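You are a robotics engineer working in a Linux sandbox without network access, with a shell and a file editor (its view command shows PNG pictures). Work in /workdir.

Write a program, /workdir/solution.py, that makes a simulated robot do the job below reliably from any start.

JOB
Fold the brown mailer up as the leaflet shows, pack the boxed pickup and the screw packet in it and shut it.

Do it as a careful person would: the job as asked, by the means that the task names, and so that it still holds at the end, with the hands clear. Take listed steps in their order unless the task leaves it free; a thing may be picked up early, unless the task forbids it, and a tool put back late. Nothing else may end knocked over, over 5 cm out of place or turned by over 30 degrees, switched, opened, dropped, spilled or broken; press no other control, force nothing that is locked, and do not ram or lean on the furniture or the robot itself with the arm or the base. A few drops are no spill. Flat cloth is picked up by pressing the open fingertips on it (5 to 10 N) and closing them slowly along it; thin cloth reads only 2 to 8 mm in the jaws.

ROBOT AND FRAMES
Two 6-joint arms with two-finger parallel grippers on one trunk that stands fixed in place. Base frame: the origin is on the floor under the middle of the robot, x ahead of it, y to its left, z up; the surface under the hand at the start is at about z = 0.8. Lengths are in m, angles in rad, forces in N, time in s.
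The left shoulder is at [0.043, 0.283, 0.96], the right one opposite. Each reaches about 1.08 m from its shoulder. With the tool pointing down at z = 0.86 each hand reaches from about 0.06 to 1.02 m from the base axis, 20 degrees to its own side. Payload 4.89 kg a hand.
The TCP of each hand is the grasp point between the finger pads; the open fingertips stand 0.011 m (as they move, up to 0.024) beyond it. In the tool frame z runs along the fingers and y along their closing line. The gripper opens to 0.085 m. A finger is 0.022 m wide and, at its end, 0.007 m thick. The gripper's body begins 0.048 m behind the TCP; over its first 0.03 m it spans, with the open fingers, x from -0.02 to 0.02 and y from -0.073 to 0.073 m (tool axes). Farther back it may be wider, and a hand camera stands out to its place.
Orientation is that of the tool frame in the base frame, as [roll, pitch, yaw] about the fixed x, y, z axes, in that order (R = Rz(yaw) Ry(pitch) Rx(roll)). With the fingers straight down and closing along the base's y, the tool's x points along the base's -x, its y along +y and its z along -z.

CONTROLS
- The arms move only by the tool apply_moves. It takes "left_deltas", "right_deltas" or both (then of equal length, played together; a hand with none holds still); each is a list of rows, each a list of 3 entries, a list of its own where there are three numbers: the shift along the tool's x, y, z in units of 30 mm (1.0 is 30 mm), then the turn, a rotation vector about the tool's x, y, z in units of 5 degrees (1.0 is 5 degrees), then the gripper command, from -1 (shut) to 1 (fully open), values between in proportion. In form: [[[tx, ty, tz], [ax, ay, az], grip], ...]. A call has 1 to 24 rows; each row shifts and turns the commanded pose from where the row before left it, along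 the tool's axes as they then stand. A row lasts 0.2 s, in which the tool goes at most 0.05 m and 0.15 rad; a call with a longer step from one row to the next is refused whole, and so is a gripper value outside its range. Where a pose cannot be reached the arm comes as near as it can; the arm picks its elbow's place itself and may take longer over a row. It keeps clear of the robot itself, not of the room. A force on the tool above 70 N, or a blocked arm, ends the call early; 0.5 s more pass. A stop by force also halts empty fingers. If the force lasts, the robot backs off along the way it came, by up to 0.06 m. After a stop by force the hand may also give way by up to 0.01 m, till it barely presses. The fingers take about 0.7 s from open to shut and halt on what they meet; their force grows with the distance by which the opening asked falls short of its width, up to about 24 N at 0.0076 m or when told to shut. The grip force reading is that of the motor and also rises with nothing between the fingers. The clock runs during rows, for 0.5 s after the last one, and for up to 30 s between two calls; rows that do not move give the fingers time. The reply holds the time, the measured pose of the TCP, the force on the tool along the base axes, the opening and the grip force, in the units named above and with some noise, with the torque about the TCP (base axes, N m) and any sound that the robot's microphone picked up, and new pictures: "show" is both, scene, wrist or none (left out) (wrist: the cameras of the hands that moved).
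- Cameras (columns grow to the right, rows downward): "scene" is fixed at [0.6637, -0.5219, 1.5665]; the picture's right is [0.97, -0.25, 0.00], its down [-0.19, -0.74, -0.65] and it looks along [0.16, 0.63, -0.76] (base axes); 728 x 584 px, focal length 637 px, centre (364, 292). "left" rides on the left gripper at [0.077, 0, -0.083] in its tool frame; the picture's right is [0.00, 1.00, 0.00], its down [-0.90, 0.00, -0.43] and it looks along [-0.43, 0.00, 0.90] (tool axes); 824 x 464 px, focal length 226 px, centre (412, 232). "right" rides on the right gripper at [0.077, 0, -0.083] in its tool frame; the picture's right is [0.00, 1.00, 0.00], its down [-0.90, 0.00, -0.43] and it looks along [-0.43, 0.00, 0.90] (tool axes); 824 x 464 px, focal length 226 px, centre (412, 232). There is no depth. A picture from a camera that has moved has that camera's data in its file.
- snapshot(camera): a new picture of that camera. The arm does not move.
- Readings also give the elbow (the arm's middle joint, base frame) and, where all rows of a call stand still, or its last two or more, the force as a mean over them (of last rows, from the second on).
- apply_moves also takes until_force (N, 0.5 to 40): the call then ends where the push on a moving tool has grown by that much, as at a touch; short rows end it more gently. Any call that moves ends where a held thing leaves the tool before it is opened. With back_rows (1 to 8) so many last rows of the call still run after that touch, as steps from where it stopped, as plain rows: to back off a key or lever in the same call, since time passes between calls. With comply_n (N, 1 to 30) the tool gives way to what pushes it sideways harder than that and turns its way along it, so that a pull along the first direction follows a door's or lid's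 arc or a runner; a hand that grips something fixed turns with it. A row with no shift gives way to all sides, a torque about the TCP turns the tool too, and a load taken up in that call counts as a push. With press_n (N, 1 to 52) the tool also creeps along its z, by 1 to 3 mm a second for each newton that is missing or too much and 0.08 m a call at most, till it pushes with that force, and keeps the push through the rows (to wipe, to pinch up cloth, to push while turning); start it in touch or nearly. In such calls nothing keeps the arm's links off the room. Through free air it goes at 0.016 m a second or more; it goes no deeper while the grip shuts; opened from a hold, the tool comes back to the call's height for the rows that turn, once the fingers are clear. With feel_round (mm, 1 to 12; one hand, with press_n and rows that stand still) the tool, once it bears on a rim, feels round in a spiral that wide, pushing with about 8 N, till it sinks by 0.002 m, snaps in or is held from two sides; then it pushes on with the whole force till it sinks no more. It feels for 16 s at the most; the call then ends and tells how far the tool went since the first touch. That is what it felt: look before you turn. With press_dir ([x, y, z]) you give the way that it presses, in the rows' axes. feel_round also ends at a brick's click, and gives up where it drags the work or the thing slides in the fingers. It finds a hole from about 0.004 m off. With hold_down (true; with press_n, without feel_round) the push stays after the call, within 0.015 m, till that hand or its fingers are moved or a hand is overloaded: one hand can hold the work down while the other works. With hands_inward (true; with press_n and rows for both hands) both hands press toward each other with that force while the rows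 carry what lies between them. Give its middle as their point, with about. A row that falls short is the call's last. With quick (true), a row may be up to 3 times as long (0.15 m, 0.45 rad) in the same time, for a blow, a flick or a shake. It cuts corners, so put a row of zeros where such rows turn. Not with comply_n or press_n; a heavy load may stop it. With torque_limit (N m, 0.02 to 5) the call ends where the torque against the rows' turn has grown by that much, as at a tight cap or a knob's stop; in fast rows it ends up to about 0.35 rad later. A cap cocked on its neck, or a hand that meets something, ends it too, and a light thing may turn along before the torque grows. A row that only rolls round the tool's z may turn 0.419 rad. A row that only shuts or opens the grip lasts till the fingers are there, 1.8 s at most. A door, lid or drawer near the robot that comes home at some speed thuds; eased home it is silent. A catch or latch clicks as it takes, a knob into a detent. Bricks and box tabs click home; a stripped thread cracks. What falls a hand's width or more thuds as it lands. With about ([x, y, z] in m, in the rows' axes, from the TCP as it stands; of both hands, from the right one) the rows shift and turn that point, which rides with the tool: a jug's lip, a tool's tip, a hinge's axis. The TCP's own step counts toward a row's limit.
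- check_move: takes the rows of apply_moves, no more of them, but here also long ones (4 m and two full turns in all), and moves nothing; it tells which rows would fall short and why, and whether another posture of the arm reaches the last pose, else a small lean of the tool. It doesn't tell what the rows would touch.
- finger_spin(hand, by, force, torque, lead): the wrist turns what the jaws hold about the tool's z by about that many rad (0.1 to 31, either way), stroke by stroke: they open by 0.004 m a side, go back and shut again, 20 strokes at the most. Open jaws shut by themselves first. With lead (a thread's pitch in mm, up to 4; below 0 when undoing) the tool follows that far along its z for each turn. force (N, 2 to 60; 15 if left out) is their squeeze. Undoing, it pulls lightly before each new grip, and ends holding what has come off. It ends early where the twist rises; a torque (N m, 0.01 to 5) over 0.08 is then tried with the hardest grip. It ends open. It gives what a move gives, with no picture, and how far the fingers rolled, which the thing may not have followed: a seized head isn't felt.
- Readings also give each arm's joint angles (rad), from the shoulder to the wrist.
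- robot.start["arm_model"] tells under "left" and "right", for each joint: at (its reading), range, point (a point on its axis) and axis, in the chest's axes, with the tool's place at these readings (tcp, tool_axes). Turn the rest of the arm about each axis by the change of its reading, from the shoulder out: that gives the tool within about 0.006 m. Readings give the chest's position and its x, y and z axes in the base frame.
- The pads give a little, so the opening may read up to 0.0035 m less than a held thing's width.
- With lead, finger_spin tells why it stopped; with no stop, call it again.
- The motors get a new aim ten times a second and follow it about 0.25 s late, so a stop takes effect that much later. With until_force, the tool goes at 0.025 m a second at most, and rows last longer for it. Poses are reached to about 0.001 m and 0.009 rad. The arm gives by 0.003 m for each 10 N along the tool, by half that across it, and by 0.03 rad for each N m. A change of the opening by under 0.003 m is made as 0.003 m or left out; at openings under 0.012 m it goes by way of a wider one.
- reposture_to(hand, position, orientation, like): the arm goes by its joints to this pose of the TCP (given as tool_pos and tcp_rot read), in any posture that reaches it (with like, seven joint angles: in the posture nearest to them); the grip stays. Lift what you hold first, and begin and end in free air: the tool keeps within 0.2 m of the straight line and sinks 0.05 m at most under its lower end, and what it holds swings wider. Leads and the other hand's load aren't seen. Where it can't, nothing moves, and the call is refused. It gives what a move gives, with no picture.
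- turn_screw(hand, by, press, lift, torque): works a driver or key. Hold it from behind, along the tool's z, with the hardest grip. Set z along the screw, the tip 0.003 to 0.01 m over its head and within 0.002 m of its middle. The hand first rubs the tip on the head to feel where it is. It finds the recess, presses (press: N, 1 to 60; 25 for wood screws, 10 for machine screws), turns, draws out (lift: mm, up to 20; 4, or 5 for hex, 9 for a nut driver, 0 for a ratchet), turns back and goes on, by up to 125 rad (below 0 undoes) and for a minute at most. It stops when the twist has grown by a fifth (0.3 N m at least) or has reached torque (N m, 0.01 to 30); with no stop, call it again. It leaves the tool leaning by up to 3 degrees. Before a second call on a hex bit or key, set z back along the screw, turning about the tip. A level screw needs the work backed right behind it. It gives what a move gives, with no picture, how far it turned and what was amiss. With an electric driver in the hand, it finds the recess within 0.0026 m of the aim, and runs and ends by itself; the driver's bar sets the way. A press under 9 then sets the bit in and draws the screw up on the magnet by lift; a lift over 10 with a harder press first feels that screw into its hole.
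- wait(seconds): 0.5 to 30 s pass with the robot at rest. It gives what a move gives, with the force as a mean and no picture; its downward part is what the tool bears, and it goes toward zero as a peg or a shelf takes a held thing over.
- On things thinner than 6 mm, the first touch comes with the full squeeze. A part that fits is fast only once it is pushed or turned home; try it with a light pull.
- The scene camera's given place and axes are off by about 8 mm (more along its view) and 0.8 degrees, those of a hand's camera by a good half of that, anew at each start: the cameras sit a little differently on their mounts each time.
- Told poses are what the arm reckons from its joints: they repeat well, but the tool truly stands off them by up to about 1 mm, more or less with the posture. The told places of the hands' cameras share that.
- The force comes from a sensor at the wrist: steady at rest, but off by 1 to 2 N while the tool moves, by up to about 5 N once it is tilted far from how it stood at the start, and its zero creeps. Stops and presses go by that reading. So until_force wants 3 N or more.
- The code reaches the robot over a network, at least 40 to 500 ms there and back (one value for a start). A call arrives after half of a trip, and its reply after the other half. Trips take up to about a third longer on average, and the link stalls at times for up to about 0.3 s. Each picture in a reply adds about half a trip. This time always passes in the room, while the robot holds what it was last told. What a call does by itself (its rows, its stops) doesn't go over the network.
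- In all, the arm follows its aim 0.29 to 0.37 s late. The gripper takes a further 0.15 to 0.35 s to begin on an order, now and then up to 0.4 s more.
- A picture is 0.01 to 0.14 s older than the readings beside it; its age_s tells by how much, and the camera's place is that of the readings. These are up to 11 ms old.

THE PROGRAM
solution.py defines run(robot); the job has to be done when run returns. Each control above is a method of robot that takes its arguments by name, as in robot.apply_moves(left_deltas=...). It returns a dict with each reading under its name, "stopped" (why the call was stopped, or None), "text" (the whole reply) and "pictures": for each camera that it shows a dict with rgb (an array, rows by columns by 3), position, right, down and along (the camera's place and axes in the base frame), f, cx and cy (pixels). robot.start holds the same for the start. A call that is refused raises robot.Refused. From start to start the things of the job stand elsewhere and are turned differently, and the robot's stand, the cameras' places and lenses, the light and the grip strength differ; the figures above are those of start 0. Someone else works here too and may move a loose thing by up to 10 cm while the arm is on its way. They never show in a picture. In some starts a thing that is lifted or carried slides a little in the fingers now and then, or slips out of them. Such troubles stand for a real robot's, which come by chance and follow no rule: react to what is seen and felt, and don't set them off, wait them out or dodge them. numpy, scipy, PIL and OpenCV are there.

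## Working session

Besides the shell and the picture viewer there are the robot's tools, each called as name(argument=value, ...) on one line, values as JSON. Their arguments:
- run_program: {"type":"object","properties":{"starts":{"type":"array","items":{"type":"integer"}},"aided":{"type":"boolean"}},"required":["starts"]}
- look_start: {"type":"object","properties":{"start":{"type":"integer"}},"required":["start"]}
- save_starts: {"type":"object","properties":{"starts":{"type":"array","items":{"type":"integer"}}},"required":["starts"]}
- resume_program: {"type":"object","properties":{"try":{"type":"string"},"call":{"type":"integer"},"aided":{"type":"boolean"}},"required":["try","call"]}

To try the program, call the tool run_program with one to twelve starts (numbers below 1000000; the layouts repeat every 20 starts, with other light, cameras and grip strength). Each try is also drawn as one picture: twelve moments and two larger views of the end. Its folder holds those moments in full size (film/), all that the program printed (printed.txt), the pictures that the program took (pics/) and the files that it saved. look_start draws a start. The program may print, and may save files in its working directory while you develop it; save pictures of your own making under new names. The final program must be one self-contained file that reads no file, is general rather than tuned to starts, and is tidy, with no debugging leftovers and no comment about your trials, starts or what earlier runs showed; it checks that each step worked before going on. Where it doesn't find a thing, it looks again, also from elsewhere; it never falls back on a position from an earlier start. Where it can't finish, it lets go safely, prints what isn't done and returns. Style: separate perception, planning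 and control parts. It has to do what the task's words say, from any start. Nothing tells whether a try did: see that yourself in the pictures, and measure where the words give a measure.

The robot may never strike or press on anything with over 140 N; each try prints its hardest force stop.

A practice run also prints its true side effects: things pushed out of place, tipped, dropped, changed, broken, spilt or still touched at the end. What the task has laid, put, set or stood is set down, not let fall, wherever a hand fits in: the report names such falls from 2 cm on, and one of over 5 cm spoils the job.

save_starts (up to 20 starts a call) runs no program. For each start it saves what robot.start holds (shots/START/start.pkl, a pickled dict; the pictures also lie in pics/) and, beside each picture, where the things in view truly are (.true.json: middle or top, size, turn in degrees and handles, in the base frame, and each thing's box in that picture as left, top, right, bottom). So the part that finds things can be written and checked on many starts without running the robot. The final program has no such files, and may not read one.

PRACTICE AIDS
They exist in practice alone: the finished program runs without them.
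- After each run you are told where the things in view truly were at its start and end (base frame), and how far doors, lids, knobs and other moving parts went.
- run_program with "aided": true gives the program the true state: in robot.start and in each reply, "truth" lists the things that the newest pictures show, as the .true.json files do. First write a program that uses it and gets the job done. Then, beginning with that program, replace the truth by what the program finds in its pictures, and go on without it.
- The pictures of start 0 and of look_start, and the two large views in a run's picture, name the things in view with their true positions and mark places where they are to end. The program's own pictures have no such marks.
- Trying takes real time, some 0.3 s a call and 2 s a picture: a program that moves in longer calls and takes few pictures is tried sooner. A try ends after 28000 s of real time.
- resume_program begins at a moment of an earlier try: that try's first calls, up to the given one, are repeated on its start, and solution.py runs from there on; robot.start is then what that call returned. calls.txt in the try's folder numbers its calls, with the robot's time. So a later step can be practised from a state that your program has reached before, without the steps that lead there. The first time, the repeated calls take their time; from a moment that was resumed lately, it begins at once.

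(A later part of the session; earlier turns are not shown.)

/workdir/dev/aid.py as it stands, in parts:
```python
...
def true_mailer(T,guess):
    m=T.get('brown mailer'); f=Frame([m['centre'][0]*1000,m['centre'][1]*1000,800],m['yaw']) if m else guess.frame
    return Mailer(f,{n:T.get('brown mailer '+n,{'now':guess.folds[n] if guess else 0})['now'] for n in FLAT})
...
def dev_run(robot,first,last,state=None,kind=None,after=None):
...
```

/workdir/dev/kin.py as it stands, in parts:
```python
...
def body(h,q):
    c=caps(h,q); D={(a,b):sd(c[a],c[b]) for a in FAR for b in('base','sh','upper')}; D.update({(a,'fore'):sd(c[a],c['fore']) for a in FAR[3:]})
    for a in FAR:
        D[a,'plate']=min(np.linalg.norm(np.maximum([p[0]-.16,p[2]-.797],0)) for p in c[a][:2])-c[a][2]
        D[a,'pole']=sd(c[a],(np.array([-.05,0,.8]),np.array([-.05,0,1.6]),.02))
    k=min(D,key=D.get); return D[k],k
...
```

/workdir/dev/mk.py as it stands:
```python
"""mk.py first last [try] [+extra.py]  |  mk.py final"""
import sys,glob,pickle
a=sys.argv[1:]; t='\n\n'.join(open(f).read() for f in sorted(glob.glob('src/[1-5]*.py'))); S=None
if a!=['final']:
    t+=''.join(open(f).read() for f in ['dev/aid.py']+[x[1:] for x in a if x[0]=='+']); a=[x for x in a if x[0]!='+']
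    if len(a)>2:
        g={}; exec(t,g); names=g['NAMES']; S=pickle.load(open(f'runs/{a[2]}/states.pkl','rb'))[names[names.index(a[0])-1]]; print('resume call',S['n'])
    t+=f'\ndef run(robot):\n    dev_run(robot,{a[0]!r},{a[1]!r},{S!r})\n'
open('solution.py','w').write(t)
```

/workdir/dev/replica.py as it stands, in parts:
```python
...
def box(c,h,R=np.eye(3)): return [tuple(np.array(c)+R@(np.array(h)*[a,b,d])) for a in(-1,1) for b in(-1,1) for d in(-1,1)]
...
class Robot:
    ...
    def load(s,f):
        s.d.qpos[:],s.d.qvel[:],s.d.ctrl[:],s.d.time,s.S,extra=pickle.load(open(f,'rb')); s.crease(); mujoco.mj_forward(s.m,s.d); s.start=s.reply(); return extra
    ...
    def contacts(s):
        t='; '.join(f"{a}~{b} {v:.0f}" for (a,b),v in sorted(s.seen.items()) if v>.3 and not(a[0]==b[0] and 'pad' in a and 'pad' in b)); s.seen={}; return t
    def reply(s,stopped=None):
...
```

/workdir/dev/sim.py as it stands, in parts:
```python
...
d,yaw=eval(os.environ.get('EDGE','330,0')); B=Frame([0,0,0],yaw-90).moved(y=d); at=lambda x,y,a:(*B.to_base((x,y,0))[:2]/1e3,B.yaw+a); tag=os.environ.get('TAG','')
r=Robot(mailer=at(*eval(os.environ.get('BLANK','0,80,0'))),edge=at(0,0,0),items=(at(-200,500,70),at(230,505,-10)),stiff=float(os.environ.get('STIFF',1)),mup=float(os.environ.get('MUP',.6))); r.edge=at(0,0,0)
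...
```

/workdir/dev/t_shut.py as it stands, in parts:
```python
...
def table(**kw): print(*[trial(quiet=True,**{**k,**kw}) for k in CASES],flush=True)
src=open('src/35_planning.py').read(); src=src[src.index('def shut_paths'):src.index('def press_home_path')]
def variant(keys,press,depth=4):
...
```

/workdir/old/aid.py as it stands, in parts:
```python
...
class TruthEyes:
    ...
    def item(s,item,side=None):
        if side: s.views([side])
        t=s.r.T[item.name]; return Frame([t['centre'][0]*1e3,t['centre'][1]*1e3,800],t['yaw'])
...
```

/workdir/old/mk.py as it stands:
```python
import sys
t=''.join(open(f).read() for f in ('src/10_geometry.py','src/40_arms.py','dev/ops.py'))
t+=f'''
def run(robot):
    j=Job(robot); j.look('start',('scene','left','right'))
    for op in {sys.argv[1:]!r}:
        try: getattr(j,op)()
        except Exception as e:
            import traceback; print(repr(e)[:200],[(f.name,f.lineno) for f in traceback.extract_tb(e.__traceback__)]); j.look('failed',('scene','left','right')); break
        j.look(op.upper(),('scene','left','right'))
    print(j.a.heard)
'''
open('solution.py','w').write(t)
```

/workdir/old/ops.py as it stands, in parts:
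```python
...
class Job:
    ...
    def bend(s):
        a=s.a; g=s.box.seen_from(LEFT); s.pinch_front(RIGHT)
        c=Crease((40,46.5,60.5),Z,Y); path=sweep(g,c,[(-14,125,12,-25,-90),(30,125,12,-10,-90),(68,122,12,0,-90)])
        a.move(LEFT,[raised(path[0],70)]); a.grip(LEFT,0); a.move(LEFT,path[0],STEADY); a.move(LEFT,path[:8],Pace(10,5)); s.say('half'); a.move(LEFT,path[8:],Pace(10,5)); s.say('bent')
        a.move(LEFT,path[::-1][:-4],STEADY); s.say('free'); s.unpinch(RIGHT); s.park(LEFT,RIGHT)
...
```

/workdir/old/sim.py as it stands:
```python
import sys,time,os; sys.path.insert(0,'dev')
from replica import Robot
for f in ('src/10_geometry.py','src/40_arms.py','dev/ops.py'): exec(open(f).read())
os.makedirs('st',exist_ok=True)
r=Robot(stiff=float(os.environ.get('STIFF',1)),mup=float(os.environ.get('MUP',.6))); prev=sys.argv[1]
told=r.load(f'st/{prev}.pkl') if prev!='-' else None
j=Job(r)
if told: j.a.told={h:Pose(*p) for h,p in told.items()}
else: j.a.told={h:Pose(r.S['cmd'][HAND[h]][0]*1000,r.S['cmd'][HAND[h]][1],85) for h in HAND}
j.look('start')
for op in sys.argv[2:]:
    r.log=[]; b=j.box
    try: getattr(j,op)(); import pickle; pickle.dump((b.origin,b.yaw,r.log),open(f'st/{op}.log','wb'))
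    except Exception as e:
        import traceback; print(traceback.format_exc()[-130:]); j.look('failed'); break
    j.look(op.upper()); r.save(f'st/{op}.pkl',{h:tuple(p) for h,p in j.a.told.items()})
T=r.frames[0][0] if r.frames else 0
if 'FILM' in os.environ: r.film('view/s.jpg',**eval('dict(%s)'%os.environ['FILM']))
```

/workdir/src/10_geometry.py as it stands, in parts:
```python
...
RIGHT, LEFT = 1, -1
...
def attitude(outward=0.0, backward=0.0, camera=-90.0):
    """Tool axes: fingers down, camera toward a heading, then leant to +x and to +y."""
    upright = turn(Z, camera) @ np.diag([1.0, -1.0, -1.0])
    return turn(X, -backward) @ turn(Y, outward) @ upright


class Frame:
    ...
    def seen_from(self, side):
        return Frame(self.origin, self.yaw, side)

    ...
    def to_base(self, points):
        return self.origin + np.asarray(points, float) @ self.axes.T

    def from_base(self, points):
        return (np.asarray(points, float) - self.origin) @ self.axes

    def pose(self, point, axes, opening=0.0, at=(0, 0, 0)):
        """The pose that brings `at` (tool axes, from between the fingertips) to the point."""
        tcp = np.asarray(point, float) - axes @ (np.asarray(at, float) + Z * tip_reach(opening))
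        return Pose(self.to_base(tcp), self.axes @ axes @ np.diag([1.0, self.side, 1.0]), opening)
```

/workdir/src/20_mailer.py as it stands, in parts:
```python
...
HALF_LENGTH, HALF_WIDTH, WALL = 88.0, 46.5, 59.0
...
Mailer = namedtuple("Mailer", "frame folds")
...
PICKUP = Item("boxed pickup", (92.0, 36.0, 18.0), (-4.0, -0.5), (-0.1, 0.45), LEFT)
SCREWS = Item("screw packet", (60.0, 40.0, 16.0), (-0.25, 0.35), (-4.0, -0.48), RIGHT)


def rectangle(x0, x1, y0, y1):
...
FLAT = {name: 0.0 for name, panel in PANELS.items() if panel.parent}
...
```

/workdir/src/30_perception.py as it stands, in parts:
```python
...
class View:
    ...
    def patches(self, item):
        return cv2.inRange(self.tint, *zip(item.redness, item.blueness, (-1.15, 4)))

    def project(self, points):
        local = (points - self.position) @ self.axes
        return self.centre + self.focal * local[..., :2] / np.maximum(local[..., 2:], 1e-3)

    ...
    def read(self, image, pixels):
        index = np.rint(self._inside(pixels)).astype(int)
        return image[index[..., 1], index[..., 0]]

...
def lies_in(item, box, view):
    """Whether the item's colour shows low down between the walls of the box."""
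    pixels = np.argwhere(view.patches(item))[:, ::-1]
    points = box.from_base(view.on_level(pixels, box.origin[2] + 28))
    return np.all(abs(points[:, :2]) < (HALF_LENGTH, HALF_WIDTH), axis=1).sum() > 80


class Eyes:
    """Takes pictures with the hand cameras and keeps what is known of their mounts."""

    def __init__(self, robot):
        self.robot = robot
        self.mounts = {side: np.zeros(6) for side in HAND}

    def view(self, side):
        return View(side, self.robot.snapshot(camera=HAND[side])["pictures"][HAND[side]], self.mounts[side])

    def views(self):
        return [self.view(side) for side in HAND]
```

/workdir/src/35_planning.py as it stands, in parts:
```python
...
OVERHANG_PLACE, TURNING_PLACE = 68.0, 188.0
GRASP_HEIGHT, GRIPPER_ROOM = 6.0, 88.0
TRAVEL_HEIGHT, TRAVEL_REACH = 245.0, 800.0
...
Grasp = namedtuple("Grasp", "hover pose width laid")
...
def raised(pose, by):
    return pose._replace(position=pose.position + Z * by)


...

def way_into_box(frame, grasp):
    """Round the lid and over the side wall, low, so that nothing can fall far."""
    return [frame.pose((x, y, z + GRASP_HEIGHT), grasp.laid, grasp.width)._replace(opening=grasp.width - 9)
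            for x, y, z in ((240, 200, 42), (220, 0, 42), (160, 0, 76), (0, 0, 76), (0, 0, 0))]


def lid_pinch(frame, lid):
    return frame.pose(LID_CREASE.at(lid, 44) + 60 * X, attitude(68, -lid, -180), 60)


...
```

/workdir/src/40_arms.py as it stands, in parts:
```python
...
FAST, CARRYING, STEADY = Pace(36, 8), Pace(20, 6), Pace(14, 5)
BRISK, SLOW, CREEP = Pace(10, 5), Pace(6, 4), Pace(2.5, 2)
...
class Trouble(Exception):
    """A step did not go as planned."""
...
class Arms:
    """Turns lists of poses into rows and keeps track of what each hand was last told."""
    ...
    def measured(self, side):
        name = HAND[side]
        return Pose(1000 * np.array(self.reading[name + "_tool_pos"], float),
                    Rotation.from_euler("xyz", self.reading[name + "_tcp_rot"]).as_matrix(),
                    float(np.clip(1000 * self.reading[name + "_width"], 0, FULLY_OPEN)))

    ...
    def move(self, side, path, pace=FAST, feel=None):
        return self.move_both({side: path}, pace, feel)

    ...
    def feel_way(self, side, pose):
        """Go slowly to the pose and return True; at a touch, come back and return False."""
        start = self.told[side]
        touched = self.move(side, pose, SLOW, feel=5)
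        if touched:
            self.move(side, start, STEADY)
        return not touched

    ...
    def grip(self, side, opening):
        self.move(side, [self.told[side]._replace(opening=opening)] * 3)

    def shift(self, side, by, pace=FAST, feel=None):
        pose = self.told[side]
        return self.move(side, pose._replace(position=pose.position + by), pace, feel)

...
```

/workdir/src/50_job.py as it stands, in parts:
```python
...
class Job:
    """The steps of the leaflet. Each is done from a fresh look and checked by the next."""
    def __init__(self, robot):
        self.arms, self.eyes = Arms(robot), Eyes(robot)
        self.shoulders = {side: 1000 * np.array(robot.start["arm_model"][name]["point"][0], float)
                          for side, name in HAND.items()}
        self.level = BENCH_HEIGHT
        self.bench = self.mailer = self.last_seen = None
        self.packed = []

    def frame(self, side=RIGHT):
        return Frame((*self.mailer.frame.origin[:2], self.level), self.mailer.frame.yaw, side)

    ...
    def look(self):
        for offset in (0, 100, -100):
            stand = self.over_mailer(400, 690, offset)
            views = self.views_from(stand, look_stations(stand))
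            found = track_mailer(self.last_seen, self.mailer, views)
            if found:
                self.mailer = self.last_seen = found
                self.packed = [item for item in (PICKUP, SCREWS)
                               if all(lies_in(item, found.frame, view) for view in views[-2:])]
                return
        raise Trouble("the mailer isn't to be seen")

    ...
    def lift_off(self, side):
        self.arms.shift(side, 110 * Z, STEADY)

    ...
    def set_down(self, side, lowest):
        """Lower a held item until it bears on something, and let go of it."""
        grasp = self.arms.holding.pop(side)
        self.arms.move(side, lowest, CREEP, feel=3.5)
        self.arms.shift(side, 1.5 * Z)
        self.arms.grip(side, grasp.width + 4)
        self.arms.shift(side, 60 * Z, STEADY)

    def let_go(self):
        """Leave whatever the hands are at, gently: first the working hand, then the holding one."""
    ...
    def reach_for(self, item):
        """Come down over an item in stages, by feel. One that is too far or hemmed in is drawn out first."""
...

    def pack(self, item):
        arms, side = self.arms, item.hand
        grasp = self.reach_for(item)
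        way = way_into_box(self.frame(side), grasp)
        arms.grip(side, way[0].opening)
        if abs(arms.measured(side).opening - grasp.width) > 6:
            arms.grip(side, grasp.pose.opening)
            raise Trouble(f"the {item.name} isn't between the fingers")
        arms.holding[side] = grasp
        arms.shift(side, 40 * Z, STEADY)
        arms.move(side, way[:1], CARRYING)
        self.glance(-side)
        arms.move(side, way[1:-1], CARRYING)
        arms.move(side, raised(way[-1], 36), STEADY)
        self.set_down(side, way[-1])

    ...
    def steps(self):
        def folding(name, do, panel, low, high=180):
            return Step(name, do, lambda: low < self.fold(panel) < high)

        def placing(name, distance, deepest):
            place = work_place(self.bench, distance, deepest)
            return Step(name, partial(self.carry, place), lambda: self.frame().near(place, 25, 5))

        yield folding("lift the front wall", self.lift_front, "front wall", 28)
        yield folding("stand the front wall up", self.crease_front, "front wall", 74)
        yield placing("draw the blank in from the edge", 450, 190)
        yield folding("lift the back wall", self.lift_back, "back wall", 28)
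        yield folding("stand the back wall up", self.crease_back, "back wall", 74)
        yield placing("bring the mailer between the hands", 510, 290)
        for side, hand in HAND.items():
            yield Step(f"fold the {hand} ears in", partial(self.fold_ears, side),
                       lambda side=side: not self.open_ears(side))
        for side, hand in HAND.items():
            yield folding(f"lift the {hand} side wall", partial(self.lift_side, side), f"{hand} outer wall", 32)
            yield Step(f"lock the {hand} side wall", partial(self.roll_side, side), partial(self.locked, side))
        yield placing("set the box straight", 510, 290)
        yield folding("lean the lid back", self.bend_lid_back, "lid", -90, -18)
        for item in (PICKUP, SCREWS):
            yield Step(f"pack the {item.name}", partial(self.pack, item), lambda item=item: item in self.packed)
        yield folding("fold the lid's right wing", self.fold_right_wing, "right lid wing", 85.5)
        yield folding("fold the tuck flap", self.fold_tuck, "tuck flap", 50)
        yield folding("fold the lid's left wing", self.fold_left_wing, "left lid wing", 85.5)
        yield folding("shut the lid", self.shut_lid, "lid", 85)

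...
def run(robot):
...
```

```bash
cd /workdir && grep -H "pack the" runs/*/printed.txt | grep -v Stopped | sed 's/printed.txt:While trying to pack the//; s/; the commanded.*//' | cut -c1-140; sed -n 1,200p dev/replica.py | cut -c1-220 | head -120; cat dev/sim.py | cut -c1-220
```

```text
runs/046_start15/printed.txt:edge 294 yaw 11.2 z 801.5 #22; hook #35 d(1 -8 -2); hook #49 d(-23 -13 -17); hook #63 d(-30 5 -28); hook #76 d(
runs/051_start18/printed.txt:edge 351 yaw 12.8 z 800.0 #22; hook #37 d(5 5 1); hook #50 d(8 7 9); hook #63 d(4 8 1); hook #76; hook #91 fw=4
runs/059_start560/ screw packet: stopped in row 12 (right hand): the held thing left the tool
runs/060_start1002/ boxed pickup: stopped in row 12 (left hand): the held thing left the tool
runs/060_start10916/ boxed pickup: the boxed pickup isn't between the fingers
runs/060_start10916/ boxed pickup: the boxed pickup isn't between the fingers
runs/060_start10916/ boxed pickup: the boxed pickup isn't between the fingers
runs/060_start10916/ boxed pickup: the boxed pickup isn't between the fingers
runs/060_start5410/ boxed pickup: stopped in row 7 (left hand): the held thing left the tool
runs/065_start33006/ boxed pickup: stopped in row 3 (left hand): the held thing left the tool
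runs/066_start45019/ boxed pickup: stopped in row 1 (left hand): the held thing left the tool
runs/070_start54014/ boxed pickup: stopped in row 4 (left hand): the held thing left the tool
runs/070_start55018/ boxed pickup: stopped in row 13 (left hand): the held thing left the tool
runs/072_start71007/ boxed pickup: stopped in row 15 (left hand): the held thing left the tool
runs/072_start72008/ boxed pickup: stopped in row 3 (left hand): the force on the tool passed its limit at 104 N (the readings are from afte
runs/072_start72008/ boxed pickup: stopped in row 3 (left hand): the force on the tool passed its limit at 121 N (the readings are from afte
runs/072_start72008/ boxed pickup: stopped in row 3 (left hand): the force on the tool passed its limit at 112 N (the readings are from afte
runs/072_start72008/ boxed pickup: stopped in row 3 (left hand): the force on the tool passed its limit at 119 N (the readings are from afte
runs/073_start72008/ boxed pickup: stopped in row 17 (left hand): the held thing left the tool
"""A rough stand-in of the job, built from measurements, for designing motions offline."""
import mujoco, numpy as np, cv2, pickle
from scipy.spatial.transform import Rotation as Rot
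from scipy.spatial import ConvexHull
def rect(x0,x1,y0,y1): return [(x0,y0),(x1,y0),(x1,y1),(x0,y1)]
P={'base':(None,(0,0),None,rect(-88,88,-46.5,46.5),0),
 'front wall':('base',(0,-46.5),(-1,0),rect(-85,85,-105.5,-46.5),170),
 'back wall':('base',(0,46.5),(1,0),rect(-85,85,46.5,105.5),170),
 'lid':('back wall',(0,105.5),(1,0),rect(-77,77,105.5,195),154),
 'tuck flap':('lid',(0,195),(1,0),[(-72.5,195),(72.5,195),(72,228),(67,241),(55,247),(-55,247),(-67,241),(-72,228)],145)}
for s,n in((-1,'left'),(1,'right')):
    m=lambda L,t=1:[(s*x,t*y) for x,y in L]; ax=(0,-s)
    ear=[(85,49.5),(123,49.5),(127,54),(127,87),(103,102),(85,103.5)]
    P[n+' front ear']=('front wall',(s*85,0),ax,m(ear,-1),54); P[n+' back ear']=('back wall',(s*85,0),ax,m(ear),54)
    P[n+' outer wall']=('base',(s*88,0),ax,m(rect(88,147.2,-47.5,47.5)),93)
    P[n+' wall top']=(n+' outer wall',(s*147.2,0),ax,m(rect(147.2,154,-44,44)),88)
    P[n+' inner wall']=(n+' wall top',(s*154,0),ax,m([(154,-44),(211.5,-41),(211.5,41),(154,44)]),88)
    P[n+' lid wing']=('lid',(s*77,0),ax,m([(77,107.5),(89,110),(102,118),(115,130),(127,146),(127,171),(77,189.5)]),82)
MX=[0,12,30,180]; RS=[0,0,9,90.7]
def prism(poly,h,axis='z'):
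    h=np.broadcast_to(h,len(poly))
    return [((a,b,s*k) if axis=='z' else (s*k,a,b)) for (a,b),k in zip(poly,h) for s in(-1,1)]
def disc(c,r,hx): return [(s*hx,c[0]+r*np.cos(t),c[1]+r*np.sin(t)) for t in np.arange(8)*np.pi/4 for s in(-1,1)]
def cyl(r,z0,z1): return [(r*np.cos(t),r*np.sin(t),z) for t in np.arange(12)*np.pi/6 for z in(z0,z1)]
def box(c,h,R=np.eye(3)): return [tuple(np.array(c)+R@(np.array(h)*[a,b,d])) for a in(-1,1) for b in(-1,1) for d in(-1,1)]
def build(mu=0.4,mup=0.6):
    meshes={}
    def G(name,v,extra=''):
        meshes[name]=np.array(v,float)/1000; return f'<geom name="{name}" type="mesh" mesh="{name}" {extra}/>'
    def panel(n):
        par,pv,ax,poly,w=P[n]
        j='<freejoint/>' if par is None else f'<joint name="{n}" pos="{pv[0]/1e3} {pv[1]/1e3} 0" axis="{ax[0]} {ax[1]} 0" stiffness="1" damping="{w*2e-5}" armature="2e-5" frictionloss="{w*22e-5}"/>'
        return f'<body name="{n}">{j}'+G(n,prism(poly,1.5),'density="330" contype="1" conaffinity="7"')+(G(n+' tab',prism([((1 if 'right' in n else -1)*x,y) for x,y in rect(205,214,-9,9)],1.5),'density="1" contype="8" co
    eq=act=ten=hands=''
    for h,ct in(('L',2),('R',4)):
        e=f'contype="{ct}" conaffinity="{7-ct}" density="900"'; fs=''; lim='solimplimit="0.95 0.99 0.001" solreflimit="0.005 1" axis="1 0 0"'
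        for k,q in(('+','1 0 0 0'),('-','0 0 0 1')):
            n=h+k
            fs+=f'''<body quat="{q}" gravcomp="1"><body pos="0 .0306 .0549" gravcomp="1"><joint name="{n}d" range="0 .82" armature=".005" damping=".1" {lim}/>{G(n+'driver',disc((0,0),8,6)+disc((31.5,-4.1),6,6)+disc((25,1
            <body name="{n}c" pos="0 .0315 -.0041" gravcomp="1"><joint range="-1.57 0" armature=".001" {lim}/>{G(n+'coupler',disc((0,0),5.5,13.5)+disc((6.1,47.6),5.5,13.5),e)}</body></body>
            <body pos="0 .0132 .0609" gravcomp="1"><joint range="-.297 .85" armature=".001" stiffness=".05" springref="2.62" damping=".00125" axis="1 0 0"/>{G(n+'link',disc((0,0),6,19.5)+disc((37,44),6,15),e)}
            <body name="{n}f" pos="0 .055 .0375" gravcomp="1"><joint range="-.87 .87" armature=".001" pos="0 -.018 .0065" {lim}/>{G(n+'follower',disc((0,0),5.5,7)+disc((-18,6.5),5.5,7)+box((-15.5,0,0)[1:2]+(-15.5,28),(7,
            {G(n+'pad',box((0,-21.7,32.27),(11,3.8,18.75)),e+f' friction="{mup}" priority="1"')}<site name="{n}" pos="0 -.0255 .04"/></body></body></body>'''
            eq+=f'<connect anchor="0 0 0" body1="{n}f" body2="{n}c" solimp=".95 .99 .001" solref=".005 1"/>'
        eq+=f'<joint joint1="{h}+d" joint2="{h}-d" solimp=".95 .99 .001" solref=".005 1"/>'
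        ten+=f'<fixed name="{h}"><joint joint="{h}+d" coef=".5"/><joint joint="{h}-d" coef=".5"/></fixed>'
        act+=f'<position tendon="{h}" kp="100" kv="6" forcerange="-2.8 2.8"/>'
        Rc=Rot.from_rotvec([0,-.445,0]).as_matrix()
        body=G(h+'palm',cyl(37.5,-8,48)+box((0,0,60),(22,40,8))+box((0,0,85),(14,22,5.5)),e)+G(h+'block',box((-50,0,28),(14,18,22)),e)+G(h+'cam',box((83,0,42),(14,14,15),Rc),e)+G(h+'stalk',box((55,0,30),(20,5,5),Rc),e)+G
        hands+=f'''<body name="{h}" gravcomp="1"><joint type="slide" axis="1 0 0" damping="250"/><joint type="slide" axis="0 1 0" damping="250"/><joint type="slide" axis="0 0 1" damping="250"/><joint type="ball" damping=
        <inertial pos="0 0 0" mass="3" diaginertia=".02 .02 .02"/><body name="{h}b" pos="0 0 -.1384" gravcomp="1"><inertial pos="0 0 0" mass=".01" diaginertia="1e-5 1e-5 1e-5"/>{body}{fs}</body></body>'''
    things=''.join(f'<body name="{n}"><freejoint/>'+G(n,box((0,0,0),s),'density="900" contype="1" conaffinity="7"')+'</body>' for n,s in(('boxed pickup',(46,18,9)),('screw packet',(30,20,8))))
    world='<body name="bench" mocap="true">'+G('bench',box((0,390,-20),(600,390,20)),'contype="1" conaffinity="7"')+'</body>'+panel('base')+hands+things
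    asset=''.join(f'<mesh name="{n}" vertex="{" ".join("%.5f"%x for x in v.ravel())}"/>' for n,v in meshes.items())
    return mujoco.MjModel.from_xml_string(f'''<mujoco><compiler angle="radian"/><option timestep=".001" integrator="implicitfast" cone="elliptic" impratio="10"><flag multiccd="enable"/></option>
    <default><geom friction="{mu}" solref=".003 1" solimp=".97 .995 .001"/></default><asset>{asset}</asset><worldbody>{world}</worldbody><contact><pair geom1="L+pad" geom2="L-pad" solref=".003 1"/><pair geom1="R+pad" geo
HS={'left':'L','right':'R'}
class Robot:
    class Refused(Exception): pass
    def __init__(s,mailer=(.4,0,-90),edge=(.33,0,-90),items=((.8,.2,10),(.8,-.25,-80)),stiff=1.,**k):
        s.m=m=build(**k); s.d=d=mujoco.MjData(m); s.stiff=stiff
        q=lambda a:[np.cos(np.radians(a)/2),0,0,np.sin(np.radians(a)/2)]
        d.mocap_pos[0]=[edge[0],edge[1],.8]; d.mocap_quat[0]=q(edge[2])
        for n,p,z in(('base',mailer,.8015),('boxed pickup',items[0],.809),('screw packet',items[1],.808)):
            a=m.jnt_qposadr[m.body(n).jntadr[0]]; d.qpos[a:a+7]=[p[0],p[1],z]+q(p[2])
        s.hn=[n for n in P if n!='base']; s.j=np.array([m.joint(n).id for n in s.hn]); s.qa=m.jnt_qposadr[s.j]; s.wd=np.array([P[n][4] for n in s.hn])/1e3
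        s.S=dict(mx=np.zeros(len(s.j))+12,rest=np.zeros(len(s.j)),cmd={},w={},lock={}); s.log=[]; s.seen={}; s.frames=[]
        for h,y in(('left',.3),('right',-.3)):
            a=m.jnt_qposadr[m.body(HS[h]).jntadr[0]]; d.qpos[a:a+7]=[.5,y,1.07,0,0,1,0]; s.S['cmd'][h]=(np.array([.5,y,1.07]),np.diag([-1.,1,-1])); s.S['w'][h]=.085
        mujoco.mj_forward(m,d); s.run(s.S['cmd'],s.S['cmd'],.1); s.start=s.reply()
    def save(s,f,extra=None): pickle.dump((s.d.qpos.copy(),s.d.qvel.copy(),s.d.ctrl.copy(),s.d.time,s.S,extra),open(f,'wb'))
    def load(s,f):
        s.d.qpos[:],s.d.qvel[:],s.d.ctrl[:],s.d.time,s.S,extra=pickle.load(open(f,'rb')); s.crease(); mujoco.mj_forward(s.m,s.d); s.start=s.reply(); return extra
    def crease(s):
        S=s.S; q=np.degrees(s.d.qpos[s.qa]); g=np.maximum(.555*abs(q)-8,0)
        S['rest']=np.where(q>14,np.maximum(S['rest'],g),np.where(q<-14,np.minimum(S['rest'],-g),S['rest'])); k=s.stiff*s.wd*1.0/np.radians(14); r=np.clip(S['rest'],q-14,q+14)
        for n,v in S['lock'].items(): i=s.hn.index(n); k[i]=4; r[i]=v
        s.m.jnt_stiffness[s.j]=k; s.m.qpos_spring[s.qa]=np.radians(r)
    def force(s,h):
        mujoco.mj_rnePostConstraint(s.m,s.d); return s.d.cfrc_ext[s.m.body_rootid==s.m.body(HS[h]).id][:,3:].sum(0)
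    def run(s,A,B,T,until=None):
        m,d=s.m,s.d; n=max(1,int(round(T/.005))); H=[]
        for k,h in enumerate(HS):
            b=m.body(HS[h]); qa=np.zeros(4); qb=np.zeros(4); mujoco.mju_mat2Quat(qa,A[h][1].ravel()); mujoco.mju_mat2Quat(qb,B[h][1].ravel()); v=np.zeros(3); mujoco.mju_subQuat(v,qb,qa)
            w=s.S['w'][h]; tg=np.arcsin(.037/.0575)-np.arcsin((w/2-.0057)/.0575)+(0.03 if w<1e-4 else 0)
            H.append((k,h,m.jnt_qposadr[b.jntadr[0]],b.dofadr[0],qa,v,tg,6700*np.eye(3)-3400*np.outer(B[h][1][:,2],B[h][1][:,2])))
        e=np.zeros(3); f6=np.zeros(6)
        for i in range(1,n+1):
            for k,h,a,da,qa,v,tg,K in H:
                q=qa.copy(); mujoco.mju_quatIntegrate(q,v,i/n); mujoco.mju_subQuat(e,q,d.qpos[a+3:a+7])
                d.qfrc_applied[da:da+3]=K@(A[h][0]+(B[h][0]-A[h][0])*(i/n)-d.qpos[a:a+3]); d.qfrc_applied[da+3:da+6]=33*e
                d.ctrl[k]+=min(.006,max(-.006,tg-d.ctrl[k]))
            if i%4==1: s.crease()
            mujoco.mj_step(m,d,5)
            if i%10==0:
                acc={}
                for c in range(d.ncon):
                    g=d.contact.geom[c]
                    if (m.geom_contype[g[0]]|m.geom_contype[g[1]])&6:
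                        mujoco.mj_contactForce(m,d,c,f6); key=tuple(sorted(m.geom(x).name for x in g)); acc[key]=acc.get(key,0)+f6[0]
                for key,v in acc.items(): s.seen[key]=max(s.seen.get(key,0),v)
                if until and until(): return i/n
        return None
    def contacts(s):
        t='; '.join(f"{a}~{b} {v:.0f}" for (a,b),v in sorted(s.seen.items()) if v>.3 and not(a[0]==b[0] and 'pad' in a and 'pad' in b)); s.seen={}; return t
    def reply(s,stopped=None):
        d=s.d; r={'stopped':stopped,'text':'','time_s':d.time,'pictures':{}}
        for h,H in HS.items():
            r[h+'_tool_pos']=d.body(H).xpos.copy(); r[h+'_tcp_rot']=Rot.from_matrix(d.body(H).xmat.reshape(3,3)).as_euler('xyz'); r[h+'_force']=s.force(h)
            r[h+'_width']=float((d.site(H+'+').xpos-d.site(H+'-').xpos)@d.body(H).xmat.reshape(3,3)[:,1])
        T=[]
        for n in('base','boxed pickup','screw packet'):
            R=d.body(n).xmat.reshape(3,3); T.append(dict(name='brown mailer' if n=='base' else n,centre=list(map(float,d.body(n).xpos.round(4))),yaw=float(np.degrees(np.arctan2(R[1,0],R[0,0])).round(1)),tilt=int(np.degre
        r['truth']=T+[dict(name='brown mailer '+n,now=np.degrees(d.qpos[a])) for n,a in zip(s.hn,s.qa)]
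        return r
    def snapshot(s,camera): return s.reply()
    def wait(s,seconds): q=np.degrees(s.d.qpos[s.qa]); s.S['rest']=np.where(q>110,np.minimum(.6*q-3,84.5),np.maximum(s.S['rest'],-14)) if seconds>8 else s.S['rest']+(q>110)*3*seconds; s.run(s.S['cmd'],s.S['cmd'],min(seco
    def apply_moves(s,left_deltas=None,right_deltas=None,until_force=None,show=None):
        D={h:r for h,r in(('left',left_deltas),('right',right_deltas)) if r}; F0={h:s.force(h) for h in D}; stopped=None
        for i in range(len(next(iter(D.values())))):
"""sim.py first last [verbose steps]; env EDGE=dist,yaw BLANK=x,y,yaw(bench frame) TAG"""
import sys,time,os,glob; sys.path.insert(0,'dev')
from replica import Robot
import kin
for f in sorted(glob.glob('src/[1-5]*.py'))+['dev/aid.py']: exec(compile(open(f).read(),f,'exec'))
d,yaw=eval(os.environ.get('EDGE','330,0')); B=Frame([0,0,0],yaw-90).moved(y=d); at=lambda x,y,a:(*B.to_base((x,y,0))[:2]/1e3,B.yaw+a); tag=os.environ.get('TAG','')
r=Robot(mailer=at(*eval(os.environ.get('BLANK','0,80,0'))),edge=at(0,0,0),items=(at(-200,500,70),at(230,505,-10)),stiff=float(os.environ.get('STIFF',1)),mup=float(os.environ.get('MUP',.6))); r.edge=at(0,0,0)
names=NAMES; k=names.index(sys.argv[1]); S=None; Q=dict(kin.Q0)
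if k: S,Q=r.load(f'st/{tag}{names[k-1]}.pkl')
r.start['arm_model']=kin.AM
r.check_move=lambda **k:{'text':'ok'}
class SimJob(DevJob):
    def perceive(s):
        stand=s.over_mailer(400,690); s.views_from(stand,look_stations(stand)); T=s.arms.robot.T; s.mailer=s.last_seen=true_mailer(T,s.mailer)
        s.packed=[i for i in(PICKUP,SCREWS) if s.spot(i).near(s.frame(),45,360)]
    def survey(s):
        s.views_from(s.ahead(RIGHT),SURVEY_STATIONS); s.mailer=s.last_seen=true_mailer(s.arms.robot.T,None); s.views_from(s.over_mailer(430,760),CALIBRATION_STATIONS); s.bench=Frame([r.edge[0]*1e3,r.edge[1]*1e3,800],r.ed
    def glance(s,side): pass
    def spot(s,item,near=None): s.eyes.view(RIGHT); t=s.arms.robot.T[item.name]; return Frame([t['centre'][0]*1e3,t['centre'][1]*1e3,800],t['yaw'])
Eyes.view=lambda s,side:s.robot.snapshot(camera=HAND[side])
exec(os.environ.get('PATCH',''))
def after(n,j):
    w=(9,); o=(9,); last={}
    for i,(P,_) in list(enumerate(r.log))[::2]:
        for h in Q:
            if h in last and np.allclose(last[h],P[h][0]): continue
            last[h]=P[h][0]; Q[h],e=kin.follow(h,Q[h],*P[h]); c,k=kin.body(h,Q[h]); l,jn=kin.limits(h,Q[h])
            if l<.1: c,k=l/10-.01,('joint',str(jn))
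            if e>.003: c,k=-.099,('reach',)
            w=min(w,(c,h[0],i,'-'.join(k)))
        c,k=kin.other(Q['left'],Q['right']); o=min(o,(c,i,k))
    if w[0]<.045: print('\n      BODY %.0f'%(w[0]*1e3),w[1:],len(r.log))
    if o[0]<.022: print('\n      HANDS %.0f'%(o[0]*1e3),o[1:],len(r.log))
    odd=[c for c in r.contacts().split('; ') if c and ('pad' not in c and 'follower' not in c or 'bench' in c)]
    if odd: print('\n      odd:',*odd)
    pickle.dump(r.log,open(f'st/{tag}{n}.log','wb')); r.log=[]; r.save(f'st/{tag}{n}.pkl',(j.state(),dict(Q)))
dev_run(r,sys.argv[1],sys.argv[2],S,SimJob,after)
if 'FILM' in os.environ: r.film('view/s.jpg',**eval('dict(%s)'%os.environ['FILM']))
```

```bash
cd /workdir && ls st | grep -i "bend" | head; cat > dev/t_drop.py <<'E'
import sys,os; sys.argv=['x','pack1','pack1']
src=open('dev/sim.py').read(); exec(src[:src.index("dev_run(r,")])
from scipy.spatial.transform import Rotation as Rot
import mujoco
for name,side in(('boxed pickup',LEFT),('screw packet',RIGHT)):
  for x in range(30,140,8):
    r.load(f'st/{tag}bend.pkl'); T={t['name']:t for t in r.reply()['truth']}; f=true_mailer(T,None).frame.seen_from(side)
    b=r.m.body(name); a=r.m.jnt_qposadr[b.jntadr[0]]; yaw=np.radians(f.yaw+1)
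    r.d.qpos[a:a+7]=[*f.to_base((x,1,85))/1e3,np.cos(yaw/2),0,0,np.sin(yaw/2)]; r.d.qvel[b.dofadr[0]:b.dofadr[0]+3]=-.1*f.axes[:,0]
    r.run(r.S['cmd'],r.S['cmd'],2.); t=[t for t in r.reply()['truth'] if t['name']==name][0]
    print(x,f.from_base(np.array(t['centre'])*1e3).round().astype(int).tolist(),t['tilt'],end=' | ')
  print()
E
python3 dev/t_drop.py
```

```text
abend.log
abend.pkl
bbend.log
bbend.pkl
cbend.log
cbend.pklTraceback (most recent call last):
  File "/workdir/dev/t_drop.py", line 2, in <module>
    src=open('dev/sim.py').read(); exec(src[:src.index("dev_run(r,")])
                                   ~~~~^^^^^^^^^^^^^^^^^^^^^^^^^^^^^^^
  File "<string>", line 9, in <module>
  File "/workdir/dev/replica.py", line 73, in load
    s.d.qpos[:],s.d.qvel[:],s.d.ctrl[:],s.d.time,s.S,extra=pickle.load(open(f,'rb')); s.crease(); mujoco.mj_forward(s.m,s.d); s.start=s.reply(); return extra
                                                                       ~~~~^^^^^^^^
FileNotFoundError: [Errno 2] No such file or directory: 'st/bend.pkl'
```

```bash
cd /workdir && TAG=c python3 dev/t_drop.py; cat dev/x_trace.py | head -20 | cut -c1-200
```

```text
30 [18, 1, 12] 0 | 38 [26, 1, 12] 0 | 46 [32, 2, 12] 0 | 54 [44, 0, 41] 42 | 62 [52, 1, 43] 48 | 70 [59, 1, 46] 55 | 78 [-10, 9, 12] 179 | 86 [-10, 12, 12] 179 | 94 [184, 2, 9] 179 | 102 [173, -21, 9] 179 | 110 [182, -32, 9] 179 | 118 [113, -2, 43] 56 | 126 [118, 0, 41] 49 | 134 [126, 2, 38] 43 | 
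30 [18, 1, 11] 0 | 38 [26, 1, 11] 0 | 46 [34, 1, 11] 0 | 54 [42, 1, 11] 0 | 62 [55, 1, 31] 51 | 70 [10, 5, 11] 179 | 78 [23, -5, 11] 179 | 86 [27, -4, 11] 179 | 94 [145, 0, 8] 179 | 102 [138, 1, 8] 179 | 110 [114, -3, 30] 89 | 118 [160, 0, 8] 179 | 126 [125, 2, 8] 0 | 134 [121, 1, 8] 0 | 

def _shut(j):
    a=j.arms; catch,swing,press=shut_paths(j.frame(RIGHT),j.fold('lid')); m=a.measured(RIGHT)
    a.told[RIGHT]=swing[-1]._replace(position=m.position-Z)
    a.move(RIGHT,press,CREEP,feel=18); nose(j,'p')
    a.shift(RIGHT,40*Z,SLOW); nose(j,'up'); j.expect({"lid": 87, "tuck flap": 92}); j.look()
    for end in (93.5,96):
        path=sweep(j.frame(), LID_CREASE, [(j.fold('lid') - 10, 66, 0, -8, -90), (end, 66, 0, -8, -90)])
        a.move(RIGHT,raised(path[0],40)); a.move(RIGHT,path,CREEP,feel=25); nose(j,end); j.lift_off(RIGHT); nose(j,'off')
        for k in range(2): a.rest(30); nose(j,'rest')
    raise ValueError
Job.shut_lid=_shut
```

```bash
cd /workdir && cat > dev/ed.py <<'E'
def edit(p,*pairs):
    s=open(p).read()
    for a,b in pairs:
        assert s.count(a)==1,a
        s=s.replace(a,b)
    open(p,'w').write(s)
E
python3 - <<'E'
exec(open('dev/ed.py').read())
edit('src/30_perception.py',
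('''class Eyes:''','''def lodged_at(item, box, views):
    """Where on the box's side wall the item leans, or None: all views have to show its colour there."""
    points = np.mgrid[58:112:3, -50:51:3, 50:90:3].reshape(3, -1).T
    seen = np.all([view.read(view.patches(item), view.project(box.to_base(points))) for view in views], axis=0)
    return tuple(points[seen].mean(axis=0)) if seen.sum() > 30 else None


class Eyes:'''))
edit('src/35_planning.py',
('''def lid_pinch(''','''def stroke_down_path(frame, lodged):
    """From over the side wall down that face of it against which an item leans."""
    wall, (x, y, _) = HALF_LENGTH - 4, lodged
    return [frame.pose((wall + np.copysign(1, x - wall) * off, np.clip(y, -12, 12), z), attitude(0, 0, 0))
            for off, z in ((-22, 108), (21, 66), (32, 26))]


def lid_pinch('''))
edit('src/50_job.py',
('''        self.packed = []
''','''        self.packed, self.lodged = [], {}
'''),
('''                self.packed = [item for item in (PICKUP, SCREWS)
                               if all(lies_in(item, found.frame, view) for view in views[-2:])]
''','''                self.lodged = {item: lodged_at(item, self.frame(item.hand), views[-2:]) for item in ITEMS}
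                self.packed = [item for item in ITEMS if not self.lodged[item]
                               and all(lies_in(item, found.frame, view) for view in views[-2:])]
'''),
('''    def pack(self, item):
        arms, side = self.arms, item.hand
''','''    def stroke_down(self, item):
        path = stroke_down_path(self.frame(item.hand), self.lodged[item])
        self.arms.move(item.hand, [raised(path[0], 60), path[0]])
        self.arms.move(item.hand, path, CREEP, feel=7)
        self.lift_off(item.hand)

    def pack(self, item):
        """An item that has slipped and leans on a wall is first brought to lie flat."""
        arms, side = self.arms, item.hand
        if self.lodged.get(item):
            self.stroke_down(item)
            return
'''),
('for item in (PICKUP, SCREWS):','for item in ITEMS:'))
edit('src/20_mailer.py',('''(-4.0, -0.48), RIGHT)
''','''(-4.0, -0.48), RIGHT)
ITEMS = (PICKUP, SCREWS)
'''))
E
cat > dev/t_drop.py <<'E'
import sys,os; sys.argv=['x','pack1','pack1']
src=open('dev/sim.py').read(); exec(src[:src.index("dev_run(r,")])
name,side='boxed pickup',LEFT
for mu,mup in((.4,.6),(.6,1.),(.9,1.)):
  for g in range(r.m.ngeom): r.m.geom_friction[g,0]=mup if 'pad' in r.m.geom(g).name else mu
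  for x in (50,58,66,73,118,126,134,140):
    r.load(f'st/{tag}bend.pkl'); mf=lambda:true_mailer({t['name']:t for t in r.reply()['truth']},None).frame.seen_from(side); f=mf()
    b=r.m.body(name); a=r.m.jnt_qposadr[b.jntadr[0]]; yaw=np.radians(f.yaw+1)
    r.d.qpos[a:a+7]=[*f.to_base((x,1,85))/1e3,np.cos(yaw/2),0,0,np.sin(yaw/2)]; r.d.qvel[b.dofadr[0]:b.dofadr[0]+3]=-.1*f.axes[:,0]
    r.run(r.S['cmd'],r.S['cmd'],1.5); print(x,end=':')
    for k in range(3):
        f=mf(); t=[t for t in r.reply()['truth'] if t['name']==name][0]; print(str(f.from_base(np.array(t['centre'])*1e3).round().astype(int).tolist()).replace(' ',''),t['tilt'],end=' ')
        P=np.mgrid[58:112:3,-50:51:3,50:90:3].reshape(3,-1).T; L=(f.to_base(P)-r.d.body(name).xpos*1e3)@r.d.body(name).xmat.reshape(3,3); s=np.all(abs(L)<(46,18,9),axis=1)
        if s.sum()<30 or k==2: break
        r.start=r.reply(); A=Arms(r); path=stroke_down_path(f,P[s].mean(0)); A.move(side,[raised(path[0],60),path[0]]); print('T' if A.move(side,path,CREEP,feel=7) else '>',end=' '); A.shift(side,110*Z,STEADY)
    print(end='| ')
  print()
E
TAG=c python3 dev/t_drop.py
```

```text
50:[30,-2,12] 0 | 58:[49,1,42] 45 > [32,1,12] 0 | 66:[55,4,44] 51 > [31,4,12] 0 | 73:[62,1,47] 59 T [62,1,47] 59 T [62,1,47] 59 | 118:[113,-2,43] 56 T [113,-2,43] 55 T [113,-2,43] 55 | 126:[119,0,41] 49 > [137,0,9] 0 | 134:[127,2,38] 43 > [140,2,9] 0 | 140:[138,2,9] 0 | 
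50:[41,1,40] 40 > [33,1,12] 0 | 58:[50,-2,43] 46 T [47,-2,42] 44 T [45,-2,41] 43 | 66:[57,1,45] 52 T [57,1,45] 52 T [57,1,45] 52 | 73:[46,2,50] 86 | 118:[112,-2,44] 58 T [112,-2,44] 58 T [112,-1,44] 58 | 126:[117,-3,42] 51 T [117,-3,42] 51 T [117,-3,42] 51 | 134:[127,1,38] 43 T [131,1,37] 40 > [137,1,9] 0 | 140:[134,3,31] 30 > [136,3,9] 0 | 
50:[41,0,40] 40 T [41,0,40] 40 T [41,0,40] 40 | 58:[50,1,43] 46 T [50,1,43] 46 T [50,1,43] 46 | 66:[58,1,46] 54 T [58,1,46] 54 T [58,1,46] 54 | 73:[-30,-4,18] 18 | 118:[112,-1,43] 56 T [112,-1,43] 56 T [112,-1,43] 56 | 126:[118,0,41] 50 T [118,0,41] 50 T [118,0,41] 50 | 134:[128,1,38] 43 T [128,1,38] 43 T [127,1,38] 43 | 140:[134,3,32] 31 > [136,3,9] 0 | 
```

```bash
cd /workdir && python3 - <<'E'
exec(open('dev/ed.py').read())
s=open('src/35_planning.py').read()
edit('src/35_planning.py',
(s[s.index('def stroke_down_path'):s.index('def lid_pinch(')],'''def plan_regrasp(item, frame, lodged):
    """A grasp of the raised end of an item that leans on the side wall, and where to lay it down."""
    wall, (x, y, _), width = HALF_LENGTH - 5, lodged, item.size[1]
    away = np.copysign(1, x - wall)
    pose = frame.pose((wall + 20 * away, y, 44), attitude(0, 0, 0), width)._replace(opening=width + 20)
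    grasp = Grasp(raised(pose, 70), pose, width, attitude(-25 * away, 0, 0))
    return grasp, carrying_pose(frame, grasp, (wall + 68 * away, 0, 20))


'''),
(s[s.index('def way_into_box'):s.index('def stroke_down_path')],'''def carrying_pose(frame, grasp, point):
    return frame.pose(point, grasp.laid, grasp.width)._replace(opening=grasp.width - SQUEEZE)


def way_into_box(frame, grasp):
    """Round the lid and over the side wall, low, so that nothing can fall far."""
    return [carrying_pose(frame, grasp, (x, y, z + GRASP_HEIGHT))
            for x, y, z in ((240, 200, 42), (220, 0, 42), (160, 0, 76), (0, 0, 76), (0, 0, 0))]


'''),
('GRASP_HEIGHT, GRIPPER_ROOM = 6.0, 88.0','GRASP_HEIGHT, SQUEEZE, GRIPPER_ROOM = 6.0, 9.0, 88.0'))
s=open('src/50_job.py').read()
edit('src/50_job.py',
(s[s.index('    def stroke_down('):s.index('        arms.move(side, way[:1], CARRYING)')],'''    def pick_up(self, item, grasp, height):
        arms, side = self.arms, item.hand
        arms.grip(side, grasp.width - SQUEEZE)
        if abs(arms.measured(side).opening - grasp.width) > 6:
            arms.grip(side, grasp.pose.opening)
            raise Trouble(f"the {item.name} isn't between the fingers")
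        arms.holding[side] = grasp
        arms.shift(side, height * Z, STEADY)

    def lay_flat(self, item):
        arms, side = self.arms, item.hand
        grasp, aside = plan_regrasp(item, self.frame(side), self.lodged[item])
        arms.move(side, [raised(grasp.hover, 50), grasp.hover])
        if not arms.feel_way(side, grasp.pose):
            raise Trouble(f"something is in the way to the {item.name}")
        self.pick_up(item, grasp, 22)
        arms.move(side, raised(aside, 40), SLOW)
        self.set_down(side, aside)

    def pack(self, item):
        """An item that has slipped and leans on a wall has to be laid flat first."""
        if self.lodged.get(item):
            self.lay_flat(item)
            return
        arms, side = self.arms, item.hand
        grasp = self.reach_for(item)
        way = way_into_box(self.frame(side), grasp)
        self.pick_up(item, grasp, 40)
'''))
s=open('dev/t_drop.py').read()
a=s.index('        r.start=r.reply(); A='); b=s.index("    print(end='| ')")
open('dev/t_drop.py','w').write(s[:a]+'''        r.start=r.reply(); r.start['arm_model']=kin.AM; j=Job(r); j.mailer=Mailer(f.seen_from(RIGHT),FLAT); j.lodged={PICKUP:tuple(P[s].mean(0))}; r.contacts()
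        try: j.lay_flat(PICKUP); print('>',*[c for c in r.contacts().split('; ') if 'pickup' not in c],end=' ')
        except Trouble as e: print(e,end=' '); j.let_go()
'''+s[b:])
E
TAG=c python3 dev/t_drop.py
```

```text
50:[30,-2,12] 0 | 58:[49,1,42] 45 > L+coupler~lid 3 L-coupler~front wall 3 L-follower~front wall 2 [5,-1,12] 0 | 66:[55,4,44] 51 > L+coupler~lid 0 L+follower~lid 2 L-follower~front wall 1 [13,0,12] 0 | 73:[62,1,47] 59 > [23,0,12] 0 | 118:[113,-2,43] 56 > [153,0,9] 0 | 126:[119,0,41] 49 > [161,0,9] 0 | 134:[127,2,38] 43 > L+coupler~left lid wing 0 [171,-1,9] 0 | 140:[138,2,9] 0 | 
50:[41,1,40] 40 > L+coupler~lid 3 L-follower~front wall 1 [-1,0,12] 0 | 58:[50,-2,43] 46 > L+coupler~lid 3 L-follower~front wall 2 [9,0,12] 0 | 66:[57,1,45] 52 > L+coupler~lid 1 [19,0,12] 0 | 73:[46,2,50] 86 | 118:[112,-2,44] 58 > [144,0,9] 0 | 126:[117,-3,42] 51 > [155,0,9] 0 | 134:[127,1,38] 43 > L+coupler~left lid wing 1 [169,-1,9] 0 | 140:[134,3,31] 30 > L+coupler~left lid wing 1 [185,-1,9] 0 | 
50:[41,0,40] 40 > L+coupler~lid 3 L-follower~front wall 1 [0,0,12] 0 | 58:[50,1,43] 46 > L+coupler~lid 4 L-follower~front wall 2 [10,0,12] 0 | 66:[58,1,46] 54 > [23,0,12] 0 | 73:[-30,-4,18] 18 | 118:[112,-1,43] 56 > [147,0,9] 0 | 126:[118,0,41] 50 > [157,0,9] 0 | 134:[128,1,38] 43 > [166,0,9] 0 | 140:[134,3,32] 31 > L+coupler~left lid wing 1 [182,-1,9] 0 | 
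```

```bash
cd /workdir && sed -i 's/(wall + 68 \* away, 0, 20))/(wall + 68 * away, 0, 25))/' src/35_planning.py && cat > dev/x_drop.py <<'E'

ATTEMPTS=9
DROPS={PICKUP:[112,92,54],SCREWS:[62]}
_pack=Job.pack
def _dropping(j,item):
    r=j.arms.robot; t=r.T[item.name]; f=j.frame(item.hand)
    print('\n',item.name,f.from_base(np.array(t['centre'])*1e3).round().tolist(),'tilt',t['tilt'],'lodged',j.lodged.get(item) and np.round(j.lodged[item]).tolist(),end=' ')
    if j.lodged.get(item) or not DROPS[item]: return _pack(j,item)
    a,side=j.arms,item.hand; grasp=j.reach_for(item); way=way_into_box(f,grasp); j.pick_up(item,grasp,40)
    a.move(side,way[:3]+[carrying_pose(f,grasp,(DROPS[item][0],0,82))],CARRYING); print('drop',DROPS[item].pop(0),end=' ')
    a.holding.clear(); a.grip(side,grasp.width+14); a.shift(side,70*Z,STEADY)
Job.pack=_dropping
E
python3 dev/mk.py pack1 pack2 072_start72008 +dev/x_drop.py
```

```text
resume call 365
```

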